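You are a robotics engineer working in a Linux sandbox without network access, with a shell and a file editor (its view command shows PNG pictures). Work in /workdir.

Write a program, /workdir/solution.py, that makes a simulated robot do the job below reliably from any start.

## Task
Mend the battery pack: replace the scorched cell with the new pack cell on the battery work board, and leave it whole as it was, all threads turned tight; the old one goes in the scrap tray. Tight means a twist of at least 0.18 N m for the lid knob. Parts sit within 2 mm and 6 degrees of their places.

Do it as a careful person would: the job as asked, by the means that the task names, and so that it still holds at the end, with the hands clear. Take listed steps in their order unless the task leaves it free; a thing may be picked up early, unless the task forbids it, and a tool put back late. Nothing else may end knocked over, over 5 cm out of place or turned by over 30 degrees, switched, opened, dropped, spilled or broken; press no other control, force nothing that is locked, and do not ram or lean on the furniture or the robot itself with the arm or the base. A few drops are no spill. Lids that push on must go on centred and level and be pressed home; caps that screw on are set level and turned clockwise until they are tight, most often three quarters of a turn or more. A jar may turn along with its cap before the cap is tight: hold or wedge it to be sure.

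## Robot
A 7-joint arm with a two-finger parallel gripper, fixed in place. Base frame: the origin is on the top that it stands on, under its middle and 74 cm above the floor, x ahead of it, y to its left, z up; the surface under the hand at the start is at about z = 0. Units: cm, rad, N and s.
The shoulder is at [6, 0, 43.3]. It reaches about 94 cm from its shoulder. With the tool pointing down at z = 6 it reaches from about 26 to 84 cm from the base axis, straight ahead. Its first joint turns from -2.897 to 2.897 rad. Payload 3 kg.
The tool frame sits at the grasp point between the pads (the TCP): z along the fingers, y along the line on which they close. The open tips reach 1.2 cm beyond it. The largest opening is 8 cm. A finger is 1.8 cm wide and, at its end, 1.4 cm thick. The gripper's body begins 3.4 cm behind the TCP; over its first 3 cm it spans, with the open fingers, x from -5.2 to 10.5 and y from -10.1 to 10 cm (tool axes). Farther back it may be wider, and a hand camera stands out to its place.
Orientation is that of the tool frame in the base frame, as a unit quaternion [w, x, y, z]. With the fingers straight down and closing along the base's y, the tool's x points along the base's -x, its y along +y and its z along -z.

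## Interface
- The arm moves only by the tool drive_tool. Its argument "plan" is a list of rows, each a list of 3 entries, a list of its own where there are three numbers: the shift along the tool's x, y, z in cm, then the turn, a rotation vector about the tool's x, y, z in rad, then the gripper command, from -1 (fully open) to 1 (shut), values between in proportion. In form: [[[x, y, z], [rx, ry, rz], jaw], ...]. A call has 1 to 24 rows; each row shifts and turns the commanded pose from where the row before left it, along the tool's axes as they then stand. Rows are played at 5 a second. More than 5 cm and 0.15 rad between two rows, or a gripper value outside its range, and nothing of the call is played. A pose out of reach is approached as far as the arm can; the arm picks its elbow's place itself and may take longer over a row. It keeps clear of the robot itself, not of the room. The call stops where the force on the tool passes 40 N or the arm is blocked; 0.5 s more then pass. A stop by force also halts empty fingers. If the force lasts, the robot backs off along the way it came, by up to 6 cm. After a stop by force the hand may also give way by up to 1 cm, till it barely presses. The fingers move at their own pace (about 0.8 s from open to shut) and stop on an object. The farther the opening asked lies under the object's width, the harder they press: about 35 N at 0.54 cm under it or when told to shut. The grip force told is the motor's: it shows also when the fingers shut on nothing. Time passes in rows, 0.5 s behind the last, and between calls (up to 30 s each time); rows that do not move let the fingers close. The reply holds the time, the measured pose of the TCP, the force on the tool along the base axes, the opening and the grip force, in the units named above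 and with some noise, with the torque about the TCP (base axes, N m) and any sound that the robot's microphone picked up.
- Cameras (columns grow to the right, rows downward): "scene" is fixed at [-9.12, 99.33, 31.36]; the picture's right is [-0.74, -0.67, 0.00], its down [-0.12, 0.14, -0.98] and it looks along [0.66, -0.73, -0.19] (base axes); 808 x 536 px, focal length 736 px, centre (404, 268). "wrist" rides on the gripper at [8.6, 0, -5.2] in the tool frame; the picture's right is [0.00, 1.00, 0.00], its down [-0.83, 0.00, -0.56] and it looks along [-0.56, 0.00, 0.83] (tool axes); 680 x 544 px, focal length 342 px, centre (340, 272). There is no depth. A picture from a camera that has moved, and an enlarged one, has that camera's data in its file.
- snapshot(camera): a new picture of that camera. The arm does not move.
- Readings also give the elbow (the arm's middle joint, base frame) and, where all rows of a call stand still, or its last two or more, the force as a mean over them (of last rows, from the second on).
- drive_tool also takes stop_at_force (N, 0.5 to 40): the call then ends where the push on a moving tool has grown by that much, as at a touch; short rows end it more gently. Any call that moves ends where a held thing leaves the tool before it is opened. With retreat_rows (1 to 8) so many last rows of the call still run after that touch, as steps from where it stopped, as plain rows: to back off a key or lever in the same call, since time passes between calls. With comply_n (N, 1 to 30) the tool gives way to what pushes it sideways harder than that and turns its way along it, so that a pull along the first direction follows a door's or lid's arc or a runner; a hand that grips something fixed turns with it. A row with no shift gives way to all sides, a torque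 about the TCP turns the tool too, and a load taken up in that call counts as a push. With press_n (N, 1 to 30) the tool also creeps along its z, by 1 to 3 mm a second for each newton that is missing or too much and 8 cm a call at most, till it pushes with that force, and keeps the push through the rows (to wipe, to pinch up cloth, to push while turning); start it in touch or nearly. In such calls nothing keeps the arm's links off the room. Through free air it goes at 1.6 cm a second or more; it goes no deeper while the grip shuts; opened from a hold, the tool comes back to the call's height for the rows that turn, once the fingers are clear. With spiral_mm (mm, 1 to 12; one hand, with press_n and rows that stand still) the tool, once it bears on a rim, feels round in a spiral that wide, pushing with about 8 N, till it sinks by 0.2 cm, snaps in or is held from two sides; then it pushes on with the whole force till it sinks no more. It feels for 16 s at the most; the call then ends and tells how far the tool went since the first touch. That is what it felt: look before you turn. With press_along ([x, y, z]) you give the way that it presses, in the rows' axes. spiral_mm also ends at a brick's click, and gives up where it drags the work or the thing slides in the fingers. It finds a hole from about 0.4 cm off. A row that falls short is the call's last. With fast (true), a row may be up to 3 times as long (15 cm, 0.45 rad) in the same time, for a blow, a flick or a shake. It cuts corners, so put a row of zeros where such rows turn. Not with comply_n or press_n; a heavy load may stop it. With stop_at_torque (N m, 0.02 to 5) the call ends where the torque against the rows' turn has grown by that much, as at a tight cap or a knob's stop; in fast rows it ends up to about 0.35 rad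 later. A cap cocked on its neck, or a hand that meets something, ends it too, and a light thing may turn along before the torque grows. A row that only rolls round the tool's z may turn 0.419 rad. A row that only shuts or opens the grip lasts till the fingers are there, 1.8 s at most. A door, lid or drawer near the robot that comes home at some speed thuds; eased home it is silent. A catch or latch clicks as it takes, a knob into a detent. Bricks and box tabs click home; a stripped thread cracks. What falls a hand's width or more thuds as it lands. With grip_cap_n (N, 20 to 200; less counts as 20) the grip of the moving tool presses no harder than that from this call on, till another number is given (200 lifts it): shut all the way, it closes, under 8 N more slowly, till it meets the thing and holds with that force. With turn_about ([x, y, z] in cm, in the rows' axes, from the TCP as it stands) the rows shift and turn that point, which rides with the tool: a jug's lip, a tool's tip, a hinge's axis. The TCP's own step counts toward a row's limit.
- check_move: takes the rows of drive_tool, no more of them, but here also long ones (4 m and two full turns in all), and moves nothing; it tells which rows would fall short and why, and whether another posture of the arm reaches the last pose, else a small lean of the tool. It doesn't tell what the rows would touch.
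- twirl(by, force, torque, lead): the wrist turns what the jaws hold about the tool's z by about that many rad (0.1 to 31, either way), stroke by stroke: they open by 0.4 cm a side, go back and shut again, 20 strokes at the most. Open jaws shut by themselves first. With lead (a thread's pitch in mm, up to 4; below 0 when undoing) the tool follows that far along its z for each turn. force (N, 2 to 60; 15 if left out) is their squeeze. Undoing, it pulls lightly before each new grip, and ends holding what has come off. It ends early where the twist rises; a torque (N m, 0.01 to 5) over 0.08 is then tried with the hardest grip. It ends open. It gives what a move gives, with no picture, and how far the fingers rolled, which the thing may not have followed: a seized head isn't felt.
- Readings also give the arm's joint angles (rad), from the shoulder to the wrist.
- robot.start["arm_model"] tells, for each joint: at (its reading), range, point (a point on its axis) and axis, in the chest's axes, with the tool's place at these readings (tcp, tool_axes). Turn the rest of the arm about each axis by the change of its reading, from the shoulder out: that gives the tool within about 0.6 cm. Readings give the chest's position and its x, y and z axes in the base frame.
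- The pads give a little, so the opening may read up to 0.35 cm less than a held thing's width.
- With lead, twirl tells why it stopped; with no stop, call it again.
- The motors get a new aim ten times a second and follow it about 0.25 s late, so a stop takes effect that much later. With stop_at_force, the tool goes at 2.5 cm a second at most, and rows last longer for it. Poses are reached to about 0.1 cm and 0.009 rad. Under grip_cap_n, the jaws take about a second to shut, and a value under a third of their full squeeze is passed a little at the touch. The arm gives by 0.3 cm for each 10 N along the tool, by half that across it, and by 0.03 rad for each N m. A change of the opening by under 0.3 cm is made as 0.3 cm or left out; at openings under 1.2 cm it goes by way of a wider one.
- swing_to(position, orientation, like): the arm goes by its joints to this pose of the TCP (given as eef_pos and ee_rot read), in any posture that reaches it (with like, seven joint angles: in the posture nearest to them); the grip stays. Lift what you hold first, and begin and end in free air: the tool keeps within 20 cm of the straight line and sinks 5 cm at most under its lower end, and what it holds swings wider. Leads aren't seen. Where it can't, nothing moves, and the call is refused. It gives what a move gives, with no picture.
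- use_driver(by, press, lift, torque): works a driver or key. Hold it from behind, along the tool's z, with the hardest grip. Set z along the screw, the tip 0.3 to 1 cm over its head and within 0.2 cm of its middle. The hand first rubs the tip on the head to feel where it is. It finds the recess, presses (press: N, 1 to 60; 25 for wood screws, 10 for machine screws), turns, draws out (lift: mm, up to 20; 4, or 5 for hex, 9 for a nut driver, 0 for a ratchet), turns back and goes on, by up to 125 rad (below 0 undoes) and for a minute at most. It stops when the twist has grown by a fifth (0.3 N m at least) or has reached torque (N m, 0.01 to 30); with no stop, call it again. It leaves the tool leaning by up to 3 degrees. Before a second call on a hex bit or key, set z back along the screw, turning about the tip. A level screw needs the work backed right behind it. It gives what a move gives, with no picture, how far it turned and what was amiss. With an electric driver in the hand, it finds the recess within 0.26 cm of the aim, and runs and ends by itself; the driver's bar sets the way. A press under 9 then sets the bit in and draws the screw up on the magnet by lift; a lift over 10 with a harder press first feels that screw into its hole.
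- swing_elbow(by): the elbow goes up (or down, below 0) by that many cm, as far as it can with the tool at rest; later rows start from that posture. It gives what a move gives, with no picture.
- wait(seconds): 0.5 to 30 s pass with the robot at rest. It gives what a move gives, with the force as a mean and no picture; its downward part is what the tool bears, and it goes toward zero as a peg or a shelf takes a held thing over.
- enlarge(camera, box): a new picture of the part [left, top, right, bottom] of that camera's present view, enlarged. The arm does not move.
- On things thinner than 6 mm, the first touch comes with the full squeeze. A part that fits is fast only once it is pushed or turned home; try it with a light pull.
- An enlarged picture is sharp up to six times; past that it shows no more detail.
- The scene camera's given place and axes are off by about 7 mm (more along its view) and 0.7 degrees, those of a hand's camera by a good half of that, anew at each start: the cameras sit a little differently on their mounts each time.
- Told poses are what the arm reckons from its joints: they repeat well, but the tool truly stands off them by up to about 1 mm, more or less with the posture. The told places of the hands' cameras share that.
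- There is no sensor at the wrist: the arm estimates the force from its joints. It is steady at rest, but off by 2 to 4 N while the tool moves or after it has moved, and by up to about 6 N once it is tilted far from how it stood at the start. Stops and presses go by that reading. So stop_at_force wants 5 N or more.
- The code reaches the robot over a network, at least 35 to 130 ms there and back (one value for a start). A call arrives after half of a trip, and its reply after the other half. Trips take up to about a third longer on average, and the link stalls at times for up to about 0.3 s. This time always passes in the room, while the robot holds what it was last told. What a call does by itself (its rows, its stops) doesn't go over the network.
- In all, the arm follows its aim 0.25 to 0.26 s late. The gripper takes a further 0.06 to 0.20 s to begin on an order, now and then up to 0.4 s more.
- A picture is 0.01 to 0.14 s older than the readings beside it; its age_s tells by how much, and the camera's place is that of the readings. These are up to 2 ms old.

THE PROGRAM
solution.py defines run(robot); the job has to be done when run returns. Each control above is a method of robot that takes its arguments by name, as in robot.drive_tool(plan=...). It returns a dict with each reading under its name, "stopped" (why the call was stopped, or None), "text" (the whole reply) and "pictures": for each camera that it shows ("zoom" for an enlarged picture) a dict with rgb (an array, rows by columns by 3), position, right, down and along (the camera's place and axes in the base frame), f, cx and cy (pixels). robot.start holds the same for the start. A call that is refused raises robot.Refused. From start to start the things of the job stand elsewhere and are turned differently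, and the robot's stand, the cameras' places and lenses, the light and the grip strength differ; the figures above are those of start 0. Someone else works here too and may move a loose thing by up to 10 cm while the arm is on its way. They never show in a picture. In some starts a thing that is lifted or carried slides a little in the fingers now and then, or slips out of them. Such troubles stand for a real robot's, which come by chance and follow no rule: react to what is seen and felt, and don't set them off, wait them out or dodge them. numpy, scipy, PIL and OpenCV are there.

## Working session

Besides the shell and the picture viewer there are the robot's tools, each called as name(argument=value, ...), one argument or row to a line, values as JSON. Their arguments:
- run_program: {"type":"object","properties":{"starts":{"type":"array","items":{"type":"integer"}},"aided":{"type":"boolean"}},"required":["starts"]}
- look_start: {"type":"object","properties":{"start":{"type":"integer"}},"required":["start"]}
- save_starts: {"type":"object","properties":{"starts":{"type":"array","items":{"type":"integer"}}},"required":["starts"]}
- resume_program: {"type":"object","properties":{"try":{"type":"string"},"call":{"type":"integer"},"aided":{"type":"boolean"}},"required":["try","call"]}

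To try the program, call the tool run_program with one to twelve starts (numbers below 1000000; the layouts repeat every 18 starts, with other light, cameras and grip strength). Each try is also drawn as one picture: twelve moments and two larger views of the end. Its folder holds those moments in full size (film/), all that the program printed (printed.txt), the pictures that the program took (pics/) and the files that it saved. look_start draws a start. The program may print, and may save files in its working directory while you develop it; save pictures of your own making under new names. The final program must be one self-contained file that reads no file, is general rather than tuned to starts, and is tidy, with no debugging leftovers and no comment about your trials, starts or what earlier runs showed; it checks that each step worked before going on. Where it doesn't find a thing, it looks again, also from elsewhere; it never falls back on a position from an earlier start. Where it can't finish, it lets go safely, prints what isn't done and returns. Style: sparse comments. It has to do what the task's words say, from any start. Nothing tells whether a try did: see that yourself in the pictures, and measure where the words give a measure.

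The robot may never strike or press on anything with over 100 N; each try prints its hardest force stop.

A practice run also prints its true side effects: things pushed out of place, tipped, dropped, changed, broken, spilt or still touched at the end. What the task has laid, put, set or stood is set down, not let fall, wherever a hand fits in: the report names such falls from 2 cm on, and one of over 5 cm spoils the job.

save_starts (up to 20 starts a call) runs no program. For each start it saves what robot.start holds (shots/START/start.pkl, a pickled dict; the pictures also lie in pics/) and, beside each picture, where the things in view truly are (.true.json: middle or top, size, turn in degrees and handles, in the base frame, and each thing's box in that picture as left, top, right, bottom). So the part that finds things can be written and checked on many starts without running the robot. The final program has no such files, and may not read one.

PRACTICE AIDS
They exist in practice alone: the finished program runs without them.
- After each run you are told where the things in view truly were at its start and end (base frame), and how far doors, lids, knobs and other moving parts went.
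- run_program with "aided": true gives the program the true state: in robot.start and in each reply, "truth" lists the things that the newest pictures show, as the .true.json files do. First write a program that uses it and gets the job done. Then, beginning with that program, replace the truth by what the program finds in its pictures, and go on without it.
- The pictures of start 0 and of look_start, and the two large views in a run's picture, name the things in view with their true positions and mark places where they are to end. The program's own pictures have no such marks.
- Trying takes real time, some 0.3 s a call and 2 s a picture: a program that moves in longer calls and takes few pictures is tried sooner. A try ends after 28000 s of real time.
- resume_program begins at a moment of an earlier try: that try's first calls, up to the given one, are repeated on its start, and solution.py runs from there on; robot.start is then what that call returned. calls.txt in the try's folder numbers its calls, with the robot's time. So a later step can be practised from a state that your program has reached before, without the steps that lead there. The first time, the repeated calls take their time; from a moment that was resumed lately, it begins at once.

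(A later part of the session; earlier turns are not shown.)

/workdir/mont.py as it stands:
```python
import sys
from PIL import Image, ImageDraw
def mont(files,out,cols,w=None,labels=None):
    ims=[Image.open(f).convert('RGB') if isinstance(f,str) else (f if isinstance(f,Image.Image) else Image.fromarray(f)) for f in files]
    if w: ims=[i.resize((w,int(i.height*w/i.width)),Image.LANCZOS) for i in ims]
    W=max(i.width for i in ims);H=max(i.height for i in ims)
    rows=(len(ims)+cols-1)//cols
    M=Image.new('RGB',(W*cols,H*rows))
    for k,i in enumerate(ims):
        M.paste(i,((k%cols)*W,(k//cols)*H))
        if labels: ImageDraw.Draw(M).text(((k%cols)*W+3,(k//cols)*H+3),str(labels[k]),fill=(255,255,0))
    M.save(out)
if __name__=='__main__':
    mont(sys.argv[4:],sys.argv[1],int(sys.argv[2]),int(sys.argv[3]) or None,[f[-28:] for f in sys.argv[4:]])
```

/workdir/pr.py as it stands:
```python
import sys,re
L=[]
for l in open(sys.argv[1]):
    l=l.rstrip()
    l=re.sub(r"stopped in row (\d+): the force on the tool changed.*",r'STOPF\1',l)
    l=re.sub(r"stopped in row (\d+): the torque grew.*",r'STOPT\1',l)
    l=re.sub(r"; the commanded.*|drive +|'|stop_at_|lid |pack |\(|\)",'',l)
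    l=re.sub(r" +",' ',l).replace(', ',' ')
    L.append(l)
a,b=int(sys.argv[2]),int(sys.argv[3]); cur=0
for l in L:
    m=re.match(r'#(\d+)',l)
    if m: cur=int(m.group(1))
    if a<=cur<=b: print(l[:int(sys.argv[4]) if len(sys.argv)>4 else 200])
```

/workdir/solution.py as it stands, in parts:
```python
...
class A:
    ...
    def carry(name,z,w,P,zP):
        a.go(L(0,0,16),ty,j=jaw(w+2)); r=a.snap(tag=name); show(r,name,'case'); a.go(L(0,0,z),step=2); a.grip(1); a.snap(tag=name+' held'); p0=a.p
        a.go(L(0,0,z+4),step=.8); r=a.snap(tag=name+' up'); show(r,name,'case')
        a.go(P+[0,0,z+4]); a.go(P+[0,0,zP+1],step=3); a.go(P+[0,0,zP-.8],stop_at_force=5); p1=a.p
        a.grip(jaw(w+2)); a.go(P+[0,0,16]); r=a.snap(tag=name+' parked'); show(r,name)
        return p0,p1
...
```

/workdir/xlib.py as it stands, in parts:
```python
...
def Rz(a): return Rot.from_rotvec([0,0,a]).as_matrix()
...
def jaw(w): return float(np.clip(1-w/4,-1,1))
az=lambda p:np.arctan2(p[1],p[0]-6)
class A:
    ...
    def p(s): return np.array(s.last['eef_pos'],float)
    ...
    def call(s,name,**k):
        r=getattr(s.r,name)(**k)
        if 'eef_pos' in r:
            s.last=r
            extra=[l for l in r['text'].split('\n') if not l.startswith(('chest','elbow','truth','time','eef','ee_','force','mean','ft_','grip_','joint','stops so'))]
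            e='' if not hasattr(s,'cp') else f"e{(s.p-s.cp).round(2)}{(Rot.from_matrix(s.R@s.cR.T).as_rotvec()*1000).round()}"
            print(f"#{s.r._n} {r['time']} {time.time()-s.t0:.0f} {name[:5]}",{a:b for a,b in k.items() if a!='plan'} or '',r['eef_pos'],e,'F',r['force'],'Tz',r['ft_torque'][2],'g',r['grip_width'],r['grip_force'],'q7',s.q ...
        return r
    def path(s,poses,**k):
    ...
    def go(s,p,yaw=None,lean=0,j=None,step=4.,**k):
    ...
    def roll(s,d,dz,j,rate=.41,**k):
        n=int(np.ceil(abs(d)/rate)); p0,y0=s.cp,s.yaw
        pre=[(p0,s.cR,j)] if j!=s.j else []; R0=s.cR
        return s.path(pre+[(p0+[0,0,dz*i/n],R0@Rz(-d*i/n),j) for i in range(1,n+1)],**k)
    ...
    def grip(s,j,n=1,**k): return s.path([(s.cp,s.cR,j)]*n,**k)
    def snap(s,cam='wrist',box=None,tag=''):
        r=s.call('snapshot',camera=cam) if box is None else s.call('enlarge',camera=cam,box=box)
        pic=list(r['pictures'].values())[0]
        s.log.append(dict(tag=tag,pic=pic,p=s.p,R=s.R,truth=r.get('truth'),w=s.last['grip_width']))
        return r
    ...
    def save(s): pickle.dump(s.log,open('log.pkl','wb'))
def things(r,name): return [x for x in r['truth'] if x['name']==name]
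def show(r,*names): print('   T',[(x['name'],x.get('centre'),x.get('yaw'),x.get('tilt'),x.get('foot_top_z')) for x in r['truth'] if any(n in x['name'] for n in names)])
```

View /workdir/v/a.png

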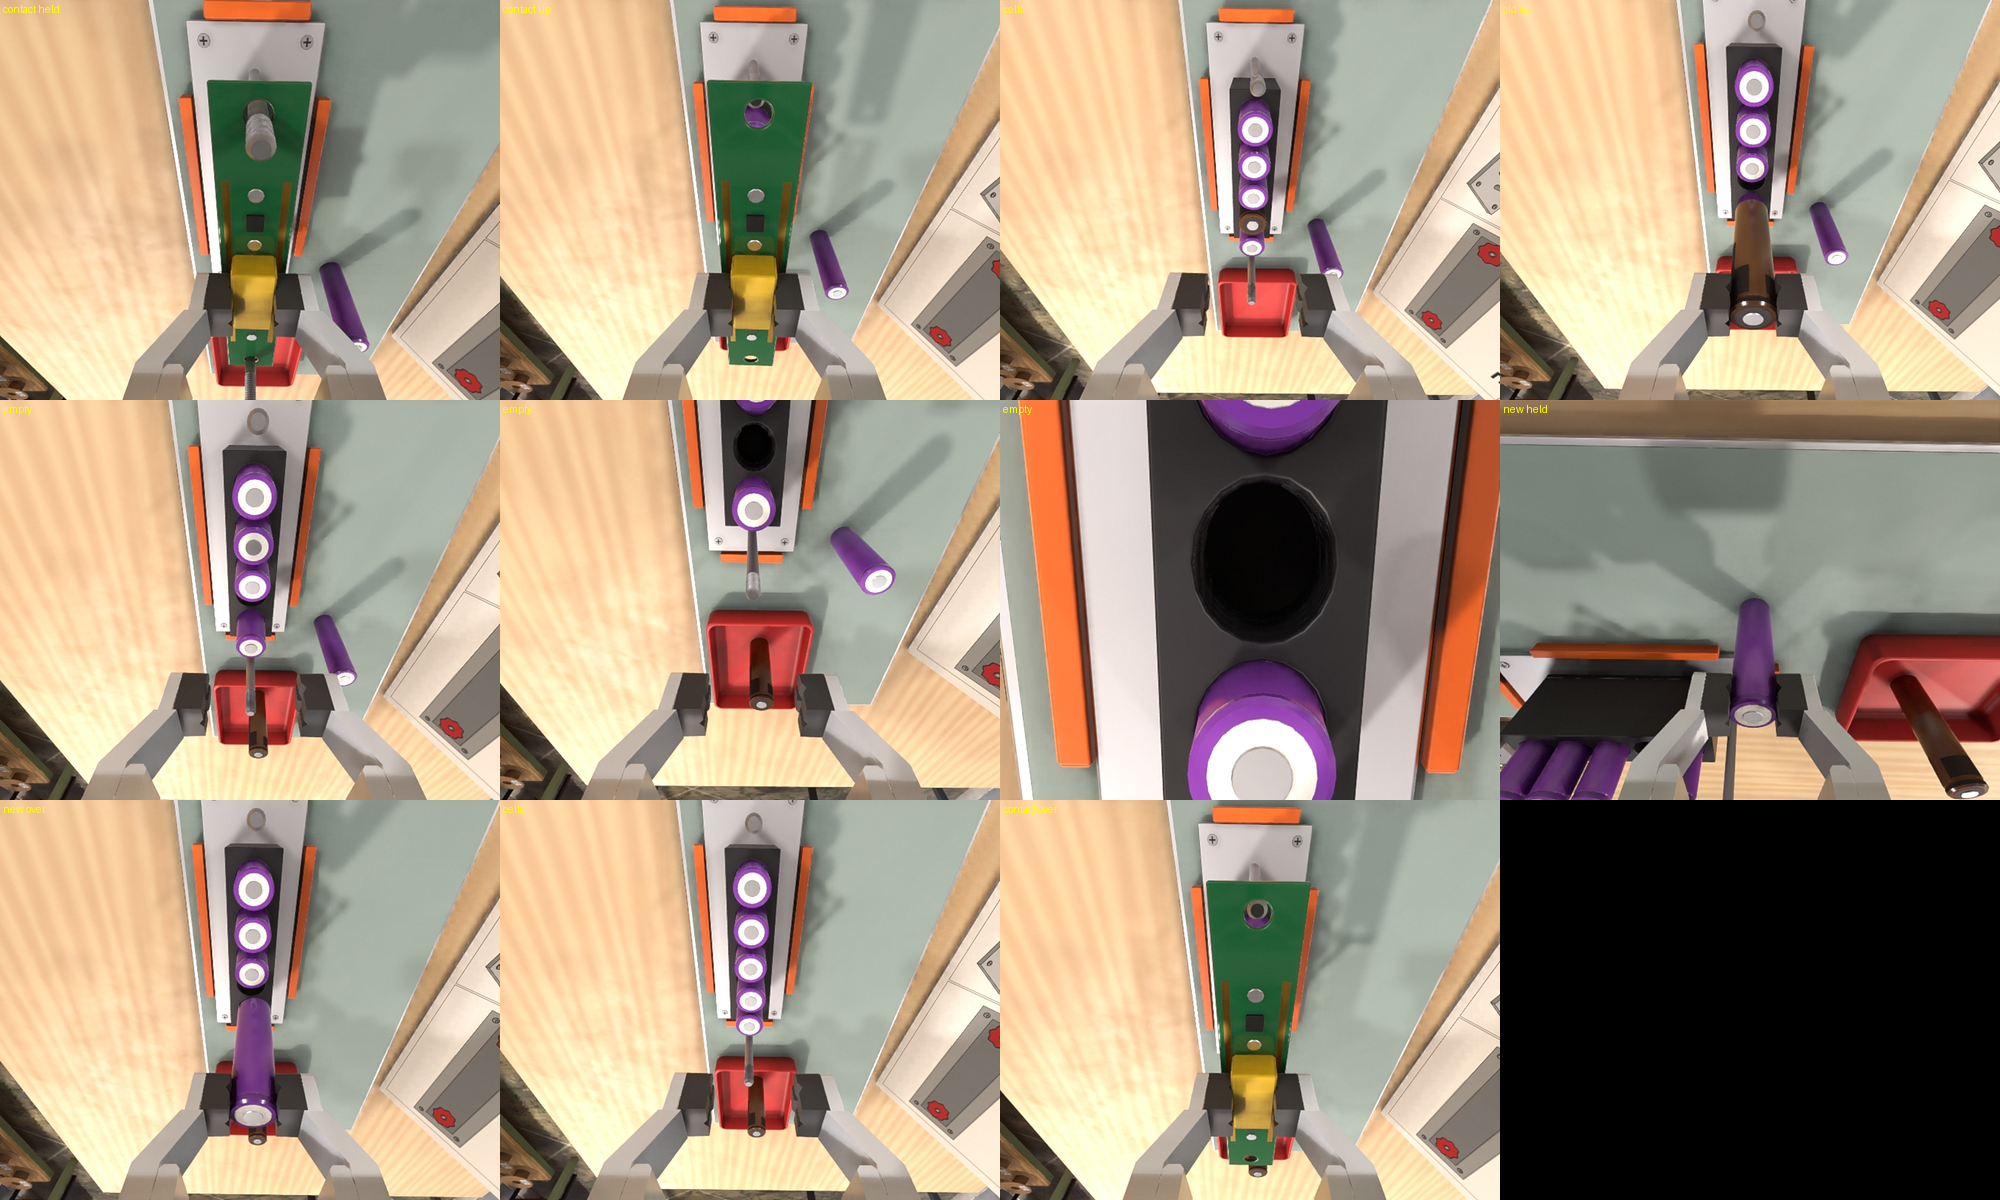

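View /workdir/v/b.png

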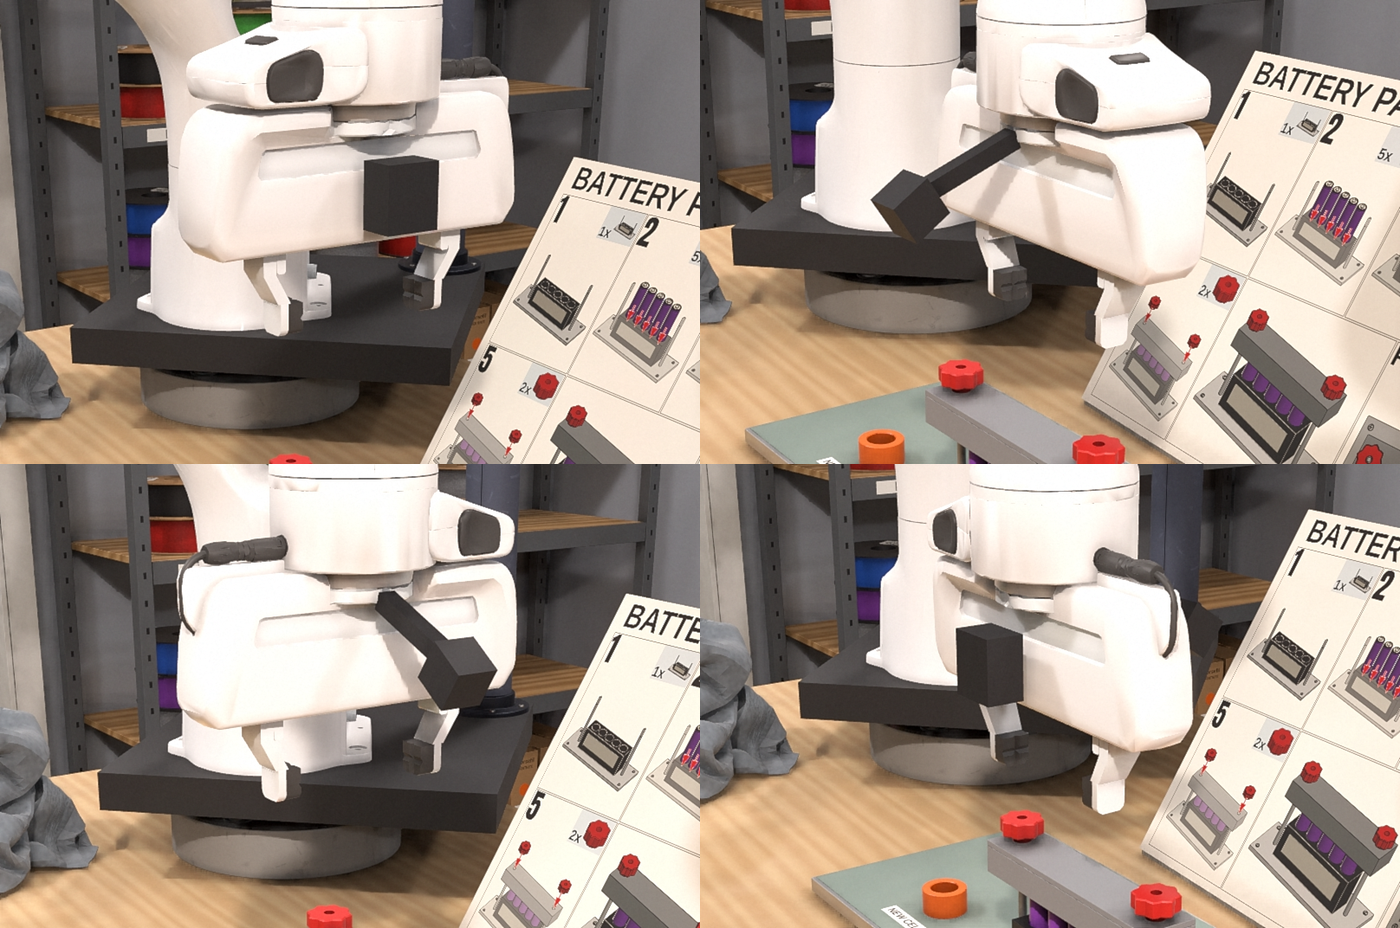

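```bash
cd /workdir; python3 - <<'E'
s=open('xlib.py').read()
s=s.replace("DOWN=","_f=open('log.txt','w')\ndef print(*a):\n    _f.write(' '.join(str(x) for x in a)+'\\n'); _f.flush()\nDOWN=",1)
open('xlib.py','w').write(s)
E
cat > x1.py <<'E'
def run(robot):
    a=A(robot)
    lid=things(robot.start,'pack lid')[0]
    ks=[np.array(k['centre']) for k in things(robot.start,'lid knob')]
    c=(np.array(lid['centre'])+ks[0]+ks[1])/3; c[2]=0; yaw=np.radians(lid['yaw'])
    L=lambda x,y,z: c+Rz(yaw)@[x,y,z]
    mode=0 if c[0]<55 else 1 if c[1]<-10 else 2
    a.go([*a.p[:2],36]); a.go(L(0,0,36),yaw)
    K=L(-6.8,0,12.3)
    a.go(K+[0,0,4],yaw,j=jaw(3.8)); a.go(K,step=1.5); r=a.snap(tag='knob'); show(r,'knob')
    def peek(): r=a.snap(); show(r,'knob','lid','case')
    if mode==0:
        a.grip(1,3)
        for i in range(6): a.path([(a.cp,a.cR@Rz(-.03),1)]+[(a.cp,a.cR@Rz(-.03),1)]*3)
        peek()
        for i in range(4): a.path([(a.cp,a.cR@Rz(-.14),1)]+[(a.cp,a.cR@Rz(-.14),1)]*3)
        peek()
        for i in range(22):
            a.path([(a.cp,a.cR@Rz(.08),1)]+[(a.cp,a.cR@Rz(.08),1)]*3)
            if i%4==3: peek()
    elif mode==1:
        a.roll(2.0,.03,1); peek(); a.grip(jaw(3.7))
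        for tq in (.2,.3,.45,.7,1.,1.5):
            a.call('twirl',by=4,torque=tq,lead=1.); peek()
    else:
        a.roll(1.5,.03,1); peek()
        for tq in (.2,.3,.3,.45,.45,.7,1.):
            a.roll(-2.4,0,1,rate=.1,stop_at_torque=tq); a.grip(1,3); peek(); a.grip(jaw(3.7)); a.grip(jaw(3.7),2)
    a.save()
E
cat xlib.py x1.py > solution.py
```

```text
(no output)
```

run_program(
  starts=[6,3,1],
  aided=true,
)

```text
start 6: the program ran to its end; ended at 52 s after 45 calls; force stops 0; side effects: bp knob is still touched; picture: runs/008_start6/film.png
truly, at the start (base frame, cm): pack cell middle [50.6, 16.9, 5.4], turned 45.0 degrees; pack cell middle [52.1, 18.4, 5.4], turned 45.0 degrees; pack cell middle [53.6, 19.9, 5.4], turned 45.0 degrees; pack cell middle [54.5, 30.3, 4.7], turned -109.0 degrees; pack cell middle [56.6, 23.0, 5.4], turned 45.0 degrees; pack lid middle [53.6, 19.9, 9.6], turned 45.0 degrees; lid knob middle [48.8, 15.1, 11.4], turned 45.0 degrees; lid knob middle [58.4, 24.7, 11.4], turned 45.0 degrees; scorched cell middle [55.1, 21.5, 5.4], turned 45.0 degrees; scrap top [67.5, 35.0, 1.8], turned 45.0 degrees; battery pack leaflet middle [34.1, 40.1, 13.3], turned 40.0 degrees; battery work board middle [50.1, 23.5, 1.6], turned 45.0 degrees; cell case middle [53.6, 19.9, 6.4], turned 45.0 degrees
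truly, at the end (base frame, cm): pack cell middle [50.5, 16.9, 5.5], turned 45.0 degrees; pack cell middle [52.1, 18.4, 5.5], turned 45.0 degrees; pack cell middle [53.6, 19.9, 5.5], turned 45.0 degrees; pack cell middle [54.5, 30.3, 4.7], turned -109.0 degrees; pack cell middle [56.7, 22.9, 5.4], turned 45.0 degrees; pack lid middle [53.6, 19.9, 9.6], turned 44.0 degrees; lid knob middle [48.8, 15.1, 11.4], turned 4.0 degrees; lid knob middle [58.4, 24.7, 11.4], turned 45.0 degrees; scorched cell middle [55.1, 21.4, 5.4], turned 45.0 degrees; scrap top [67.5, 35.0, 1.8], turned 45.0 degrees; cell case middle [53.6, 19.9, 6.4], turned 45.0 degrees; battery work board middle [50.1, 23.5, 1.6], turned 45.0 degrees; battery pack leaflet middle [34.1, 40.1, 13.3], turned 40.0 degrees; scrap tray middle [67.5, 35.0, 2.5], turned 45.0 degrees

start 3: the program ran to its end; ended at 119 s after 20 calls; force stops 0; side effects: none; picture: runs/008_start3/film.png
truly, at the start (base frame, cm): pack cell middle [57.7, -23.8, 5.4], turned 0.0 degrees; pack cell middle [59.8, -23.8, 5.4], turned 0.0 degrees; pack cell middle [62.0, -23.8, 5.4], turned 0.0 degrees; pack cell middle [73.9, -24.7, 4.7], turned 129.0 degrees; pack cell middle [66.3, -23.8, 5.4], turned 0.0 degrees; pack lid middle [62.0, -23.8, 9.6], turned 0.0 degrees; lid knob middle [55.2, -23.8, 11.4], turned 0.0 degrees; lid knob middle [68.8, -23.8, 11.4], turned 0.0 degrees; scorched cell middle [64.1, -23.8, 5.4], turned 0.0 degrees; scrap top [82.5, -23.0, 1.8], turned 0.0 degrees; battery pack leaflet middle [61.8, 3.1, 13.3], turned 1.0 degrees; battery work board middle [62.0, -18.8, 1.6], turned 0.0 degrees; cell case middle [62.0, -23.8, 6.4], turned 0.0 degrees
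truly, at the end (base frame, cm): pack cell middle [57.7, -23.8, 5.4], turned 0.0 degrees; pack cell middle [59.8, -23.8, 5.4], turned -1.0 degrees; pack cell middle [62.0, -23.8, 5.4], turned -1.0 degrees; pack cell middle [73.9, -24.7, 4.7], turned 129.0 degrees; pack lid middle [62.0, -23.8, 9.6], turned -1.0 degrees; lid knob middle [55.2, -23.8, 11.4], turned -19.0 degrees; scrap top [82.5, -23.0, 1.8], turned 0.0 degrees; cell case middle [62.0, -23.8, 6.4], turned -1.0 degrees; battery work board middle [62.0, -18.8, 1.6], turned 0.0 degrees; battery pack leaflet middle [61.8, 3.1, 13.3], turned 1.0 degrees; scrap tray middle [82.5, -23.0, 2.5], turned 0.0 degrees

start 1: the program ran to its end; ended at 54 s after 44 calls; force stops 0; side effects: none; picture: runs/008_start1/film.png
truly, at the start (base frame, cm): pack cell middle [61.2, 6.3, 5.4], turned 45.0 degrees; pack cell middle [62.7, 7.8, 5.4], turned 45.0 degrees; pack cell middle [64.2, 9.4, 5.4], turned 45.0 degrees; pack cell middle [48.7, -5.8, 4.7], turned 165.0 degrees; pack cell middle [67.2, 12.4, 5.4], turned 45.0 degrees; pack lid middle [64.2, 9.4, 9.6], turned 45.0 degrees; lid knob middle [59.4, 4.5, 11.4], turned 45.0 degrees; lid knob middle [69.0, 14.2, 11.4], turned 45.0 degrees; scorched cell middle [65.7, 10.9, 5.4], turned 45.0 degrees; scrap top [78.1, 24.4, 1.8], turned 45.0 degrees; battery pack leaflet middle [42.5, 27.1, 13.3], turned 42.0 degrees; battery work board middle [60.7, 12.9, 1.6], turned 45.0 degrees
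truly, at the end (base frame, cm): pack cell middle [61.2, 6.3, 5.4], turned 45.0 degrees; pack cell middle [62.7, 7.9, 5.4], turned 44.0 degrees; pack cell middle [64.2, 9.4, 5.4], turned 45.0 degrees; pack cell middle [48.7, -5.8, 4.7], turned 165.0 degrees; pack cell middle [67.3, 12.4, 5.4], turned 44.0 degrees; pack lid middle [64.2, 9.4, 9.6], turned 44.0 degrees; lid knob middle [59.4, 4.6, 11.4], turned 5.0 degrees; lid knob middle [69.1, 14.2, 11.4], turned 45.0 degrees; scorched cell middle [65.8, 10.9, 5.4], turned 44.0 degrees; scrap top [78.1, 24.4, 1.8], turned 45.0 degrees; cell case middle [64.2, 9.4, 6.4], turned 45.0 degrees; battery work board middle [60.7, 12.9, 1.6], turned 45.0 degrees; battery pack leaflet middle [42.5, 27.1, 13.3], turned 42.0 degrees; scrap tray middle [78.1, 24.4, 2.5], turned 45.0 degrees
```

```bash
cd /workdir; for s in 6 3 1; do echo == $s; python3 pr.py runs/008_start$s/log.txt 6 100 330 | sed -E 's/\[[0-9. -]+\] e\[[^]]*\]//; s/cell case.*//; s/knob \[(58.4|68.8|69.0)[^]]*\] [^]]*\]//' | cut -c1-260; done
```

```text
== 6
#7 8.9 11 [-5. 2. -3.] F [2.1 -1.7 -0.6] Tz 0.13 g 2.7 32.6 q7 -0.682
#8 10.3 14 [-5. 2. -7.] F [1.9 -1.8 -0.1] Tz 0.11 g 2.7 32.6 q7 -0.702
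#9 11.6 18 [-5. 2. -6.] F [1.9 -2.4 -0.7] Tz 0.11 g 2.7 32.6 q7 -0.724
#10 13.0 21 [-5. 2. -8.] F [1.3 -2.1 0.5] Tz 0.09 g 2.7 33.4 q7 -0.747
#11 14.3 25 [-5. 2. -0.] F [0.7 -1.7 0.0] Tz 0.09 g 2.7 32.7 q7 -0.775
#12 15.7 29 [-5. 2. -4.] F [1.5 -1.4 -0.9] Tz 0.06 g 2.7 33.1 q7 -0.796
#13 17.0 34 [-5. 2. -5.] F [1.4 -0.8 -0.8] Tz 0.03 g 2.7 32.5 q7 -0.819
 T [lid [53.6 19.9 9.6] 45.0 0 [8.5 10.7] knob [48.8 15.1 11.4] 55.0 0 [10.7 12.2]  
#15 18.4 40 [-6. 1. -2.] F [1.3 -0.6 -0.2] Tz 0.09 g 2.7 33.2 q7 -0.927
#16 19.8 43 [-4. -1. -2.] F [3.0 -0.1 -1.7] Tz 0.17 g 2.7 32.9 q7 -1.031
#17 21.1 48 [-4. -1. -4.] F [2.2 0.1 -1.4] Tz 0.08 g 2.7 33.2 q7 -1.136
#18 22.5 54 [-4. -1. -2.] F [4.3 0.4 -0.8] Tz 0.08 g 2.7 32.8 q7 -1.243
 T [lid [53.6 19.9 9.6] 45.0 0 [8.5 10.7] knob [48.8 15.1 11.5] 87.0 0 [10.7 12.2]  
#20 23.9 58 [-4. -1. -0.] F [2.4 1.0 0.0] Tz -0.05 g 2.7 32.8 q7 -1.182
#21 25.2 62 [-4. -1. 0.] F [2.8 0.5 0.3] Tz -0.03 g 2.7 32.7 q7 -1.119
#22 26.6 66 [-6. 1. -2.] F [3.1 0.6 -0.8] Tz 0.07 g 2.7 33.1 q7 -1.054
#23 27.9 71 [-2. -1. 0.] F [5.1 1.2 -1.7] Tz -0.01 g 2.7 33.6 q7 -1.033
 T [lid [53.6 20.0 9.6] 45.0 0 [8.5 10.7] knob [48.8 15.1 11.5] 69.0 0 [10.7 12.2]  
#25 29.3 76 [-1. -3. 4.] F [3.9 -0.6 -1.7] Tz 0.04 g 2.7 32.7 q7 -0.972
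#26 30.6 80 [-1. -3. 0.] F [0.8 -0.9 -2.3] Tz 0.12 g 2.7 33.1 q7 -0.906
#27 32.0 84 [-2. -1. -0.] F [2.3 -2.4 -2.0] Tz 0.13 g 2.7 33.1 q7 -0.84
#28 33.4 87 [-2. -1. -1.] F [1.8 -0.7 -1.3] Tz 0.12 g 2.7 33.1 q7 -0.775
 T [lid [53.6 20.0 9.6] 45.0 0 [8.5 10.7] knob [48.8 15.1 11.4] 51.0 0 [10.7 12.2]  
#30 34.8 94 [-2. -1. 1.] F [2.6 -0.4 -1.6] Tz 0.09 g 2.7 33.2 q7 -0.712
#31 36.1 99 [-2. -1. 3.] F [2.6 -0.5 -1.3] Tz 0.16 g 2.7 33.4 q7 -0.651
#32 37.4 102 [-2. -1. 4.] F [3.3 -0.1 -1.2] Tz 0.23 g 2.7 32.8 q7 -0.588
#33 38.8 106 [-2. -1. 6.] F [2.3 -1.2 -1.9] Tz 0.23 g 2.7 32.8 q7 -0.522
 T [lid [53.6 19.9 9.6] 45.0 0 [8.5 10.7] knob [48.8 15.1 11.4] 33.0 0 [10.7 12.2]  
#35 40.2 112 [-4. -1. 6.] F [1.5 -0.1 -1.1] Tz 0.2 g 2.7 32.9 q7 -0.457
#36 41.5 117 [-4. -1. 4.] F [1.8 -0.5 -1.1] Tz 0.11 g 2.7 32.9 q7 -0.389
#37 42.9 123 [-4. -1. 5.] F [1.4 -0.6 -0.3] Tz 0.15 g 2.7 32.6 q7 -0.326
#38 44.2 129 [-2. -0. 4.] F [0.6 -0.1 0.4] Tz 0.12 g 2.68 32.7 q7 -0.26
 T [lid [53.6 19.9 9.6] 45.0 0 [8.5 10.7] knob [48.8 15.1 11.4] 23.0 0 [10.7 12.2]  
#40 45.6 136 [0. 0. 3.] F [1.0 -1.0 -2.8] Tz 0.03 g 2.65 32.5 q7 -0.197
#41 47.0 142 [-2. -0. 5.] F [1.4 1.3 -1.5] Tz 0.06 g 2.65 32.7 q7 -0.131
#42 48.3 148 [-0. 2. 9.] F [1.5 2.3 0.2] Tz 0.15 g 2.65 32.9 q7 -0.07
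#43 49.7 155 [0. 2. 5.] F [2.7 4.2 -1.7] Tz 0.1 g 2.65 32.7 q7 -0.002
 T [lid [53.6 19.9 9.6] 44.0 0 [8.5 10.7] knob [48.8 15.1 11.5] 12.0 0 [10.7 12.2] knob [58.5 24.7 11.4] 45.0 0 [10.7 12.2] 
#45 51.1 163 [2. 2. 7.] F [1.1 2.9 -2.9] Tz 0.19 g 2.65 33.0 q7 0.059
#46 52.5 170 [2. 2. 9.] F [1.7 0.7 -2.3] Tz 0.17 g 2.65 33.6 q7 0.127
== 3
#7 8.5 14 [ 0. 4. 13.] F [-4.9 0.8 1.2] Tz -0.15 g 2.7 42.8 q7 -2.265
 T [lid [62.0 -23.9 9.6] 1.0 0 [8.5 10.7] knob [55.2 -23.9 11.5] 115.0 0 [10.7 12.2]  
#9 9.9 19 [-2. 4. 15.] F [-0.9 0.5 0.2] Tz -0.14 g 3.7 0.2 q7 -2.265
#10 27.1 65 twirl {by: 4 torque: 0.2 lead: 1.0} [ 1.000e+00 -3.000e+00 -1.074e+03] F [-1.4 -0.7 -0.7] Tz -0.22 g 4.28 0.1 q7 -1.36 fingers rolled: 1.937 | strokes: 3 | stopped: the twist at the wrist rose to the torque asked for
 T [lid [61.9 -23.8 9.6] 0.0 0 [8.5 10.7] knob [55.2 -23.8 11.5] 9.0 0 [10.7 12.2]  
#12 40.2 100 twirl {by: 4 torque: 0.3 lead: 1.0} [ 2.00e+00 -1.00e+00 -1.27e+03] F [-1.6 0.0 -0.4] Tz -0.08 g 4.18 0.1 q7 -1.197 fingers rolled: 0.035 | strokes: 2 | stopped: the twist at the wrist rose to the torque asked for
 T [lid [61.9 -23.8 9.6] 0.0 0 [8.5 10.7] knob [55.2 -23.8 11.4] -3.0 0 [10.7 12.2]  
#14 61.9 158 twirl {by: 4 torque: 0.45 lead: 1.0} [-2.000e+00 1.000e+00 -2.108e+03] F [-1.0 -0.3 0.8] Tz -0.1 g 4.14 0.0 q7 -0.485 fingers rolled: 3.997 | strokes: 3
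 T [lid [62.0 -23.8 9.6] -1.0 0 [8.5 10.7] knob [55.2 -23.8 11.4] -11.0 0 [10.7 12.2]  
#16 81.4 205 twirl {by: 4 torque: 0.7 lead: 1.0} [ -5. 3. -2947.] F [-0.4 0.4 -0.3] Tz -0.13 g 4.31 0.1 q7 0.225 fingers rolled: 3.997 | strokes: 3
 T [lid [62.0 -23.8 9.6] -1.0 0 [8.5 10.7] knob [55.2 -23.8 11.4] -14.0 0 [10.7 12.2]  
#18 100.7 254 twirl {by: 4 torque: 1.0 lead: 1.0} [ 5. 3. 2497.] F [-1.0 -0.8 -0.9] Tz -0.08 g 4.24 0.1 q7 0.944 fingers rolled: 3.997 | strokes: 3
 T [lid [62.0 -23.8 9.6] -1.0 0 [8.5 10.7] knob [55.2 -23.8 11.4] -17.0 0 [10.7 12.2]  
#20 119.4 297 twirl {by: 4 torque: 1.5 lead: 1.0} [ 1.000e+00 -3.000e+00 1.664e+03] F [-1.0 -0.4 -0.8] Tz -0.13 g 4.29 0.1 q7 1.665 fingers rolled: 3.997 | strokes: 2
 T [lid [62.0 -23.8 9.6] -1.0 0 [8.5 10.7] knob [55.2 -23.8 11.4] -19.0 0 [10.7 12.2]  
== 1
#7 8.0 10 [-1. -2. 1.] F [4.8 2.9 1.2] Tz 0.34 g 2.73 29.3 q7 -2.257
 T [lid [64.2 9.3 9.6] 45.0 0 [8.5 10.7] knob [59.4 4.6 11.5] 131.0 0 [10.7 12.2]  
#9 13.5 29 {torque: 0.2} [ -0. -4. 380.] F [-1.3 1.4 0.1] Tz -0.04 g 2.65 28.7 q7 -0.595 STOPT22
#10 14.7 35 [-0. 2. 6.] F [-0.5 0.3 -0.2] Tz 0.08 g 2.65 28.9 q7 -0.6
 T [lid [64.2 9.3 9.6] 45.0 0 [8.5 10.7] knob [59.3 4.6 11.4] 32.0 0 [10.7 12.2]  
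#12 15.7 38 [-0. 0. 6.] F [-0.1 0.4 0.0] Tz 0.09 g 3.65 0.0 q7 -0.6
#13 16.7 39 [-0. 0. 6.] F [0.0 0.3 -0.1] Tz 0.09 g 3.65 0.0 q7 -0.6
#14 18.1 46 {torque: 0.3} [-9.000e+00 -1.000e+00 2.266e+03] F [1.0 0.3 0.7] Tz -0.04 g 2.65 29.7 q7 -0.564 STOPT3
#15 19.2 50 [-0. 0. 6.] F [1.3 -1.0 1.3] Tz 0.15 g 2.65 28.8 q7 -0.567
 T [lid [64.1 9.3 9.6] 45.0 0 [8.5 10.7] knob [59.4 4.5 11.4] 29.0 0 [10.7 12.2] knob [68.9 14.2 11.4] 45.0 0 [10.7 12.2] 
#17 20.3 53 [-0. 0. 14.] F [0.5 0.2 1.2] Tz 0.24 g 3.65 0.2 q7 -0.574
#18 21.3 54 [-0. 0. 14.] F [0.4 0.2 1.2] Tz 0.24 g 3.65 0.2 q7 -0.574
#19 22.6 59 {torque: 0.3} [ -7. 0. 2260.] F [-0.1 -0.6 1.9] Tz -0.04 g 2.65 29.3 q7 -0.524 STOPT3
#20 23.8 65 [-0. 0. 2.] F [0.1 -1.2 1.9] Tz 0.23 g 2.65 29.4 q7 -0.525
 T [lid [64.2 9.3 9.6] 45.0 0 [8.5 10.7] knob [59.3 4.6 11.4] 27.0 0 [10.7 12.2]  
#22 24.9 68 [-0. 0. 2.] F [-0.1 -1.1 1.9] Tz 0.2 g 3.65 0.1 q7 -0.525
#23 25.9 69 [-0. 0. 2.] F [-0.1 -1.0 2.0] Tz 0.21 g 3.65 0.1 q7 -0.525
#24 27.5 74 {torque: 0.45} [ -4. -0. 2118.] F [0.7 1.9 -0.3] Tz -0.09 g 2.65 29.4 q7 -0.363 STOPT4
#25 28.7 78 [-0. -0. 6.] F [0.7 1.4 -0.7] Tz -0.05 g 2.65 28.9 q7 -0.367
 T [lid [64.2 9.3 9.6] 45.0 0 [8.5 10.7] knob [59.3 4.6 11.4] 17.0 0 [10.7 12.2]  
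#27 29.8 81 [-0. -0. 6.] F [0.7 2.0 -1.2] Tz 0.14 g 3.65 0.0 q7 -0.368
#28 30.8 82 [-0. -0. 6.] F [0.7 2.1 -1.1] Tz 0.15 g 3.65 0.0 q7 -0.368
#29 32.3 86 {torque: 0.45} [-5.000e+00 2.000e+00 2.214e+03] F [1.5 2.1 -0.1] Tz -0.09 g 2.65 29.2 q7 -0.286 STOPT3
#30 33.5 93 [-0. 0. 4.] F [1.5 1.7 -0.5] Tz 0.01 g 2.65 29.2 q7 -0.29
 T [lid [64.2 9.3 9.6] 44.0 0 [8.5 10.7] knob [59.3 4.6 11.4] 13.0 0 [10.7 12.2]  
#32 34.5 97 [-0. 0. 4.] F [1.6 1.8 -0.3] Tz 0.12 g 3.65 0.1 q7 -0.29
#33 35.5 98 [-0. 0. 4.] F [1.4 1.7 -0.4] Tz 0.12 g 3.65 0.2 q7 -0.29
#34 43.5 127 {torque: 0.7} [ 2. 2. 22.] F [-1.8 1.0 0.6] Tz 0.45 g 2.7 28.9 q7 1.761
#35 44.3 130 {torque: 0.7} [ 2. 2. 17.] F [-0.4 1.2 1.6] Tz 0.36 g 2.73 28.9 q7 1.859
#36 45.5 135 [ 2. 2. 15.] F [-0.3 1.2 1.5] Tz 0.24 g 2.7 28.7 q7 1.862
 T [lid [64.2 9.3 9.6] 44.0 0 [8.5 10.7] knob [59.3 4.6 11.4] 6.0 0 [10.7 12.2]  
#38 46.6 139 [2. 2. 7.] F [0.7 1.1 1.4] Tz 0.05 g 3.7 0.0 q7 1.869
#39 47.5 140 [2. 2. 7.] F [0.6 1.2 1.5] Tz 0.05 g 3.7 0.0 q7 1.869
#40 49.8 147 {torque: 1.0} [-1.00e+00 3.00e+00 1.96e+03] F [-4.6 -0.6 0.1] Tz 0.19 g 2.65 28.4 q7 2.072 out of reach approached as far as the arm can: row 5 row 5: joint 7 at its end 1 is at the shoulder; short by 0.0 cm and 0.052 rad
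#41 50.5 150 {torque: 1.0} [-1.00e+00 3.00e+00 2.06e+03] F [-5.1 -0.1 0.3] Tz 0.24 g 2.65 29.3 q7 2.072 out of reach approached as far as the arm can: row 1 row 1: joint 7 at its end 1 is at the shoulder; short by 0.0 cm and 0.105 rad
#42 51.7 155 [-1.000e+00 3.000e+00 2.062e+03] F [-4.9 -0.2 0.4] Tz 0.24 g 2.65 29.1 q7 2.07
 T [lid [64.2 9.4 9.6] 44.0 0 [8.5 10.7] knob [59.4 4.6 11.4] 5.0 0 [10.7 12.2] knob [69.1 14.1 11.4] 45.0 0 [10.7 12.2] 
#44 53.4 161 [-1.000e+00 3.000e+00 2.062e+03] F [-1.0 0.8 0.0] Tz 0.12 g 3.65 0.0 q7 2.07
#45 54.4 163 [-1.000e+00 3.000e+00 2.062e+03] F [-0.9 0.7 -0.1] Tz 0.12 g 3.65 0.0 q7 2.07
```

```bash
cd /workdir
python3 -c "
import pickle
from mont import mont
from PIL import Image
L=pickle.load(open('runs/007_start4/log.pkl','rb'))
g=lambda t,k=0:[l for l in L if l['tag']==t][k]['pic']['rgb']
def cr(im,x,y,w=170,h=136): return Image.fromarray(im[y:y+h,x:x+w]).resize((w*3,h*3),Image.BICUBIC)
S=[cr(g('cal',0),250,0),cr(g('cal',1),400,130),cr(g('knob'),255,335),cr(g('contact'),255,30),cr(g('contact up'),255,90),cr(g('cells'),255,60),cr(g('new held'),255,250),cr(g('new held'),255,360),cr(g('contact up'),255,390)]
mont(S,'v/a.png',3)"
```

```text
(no output)
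```

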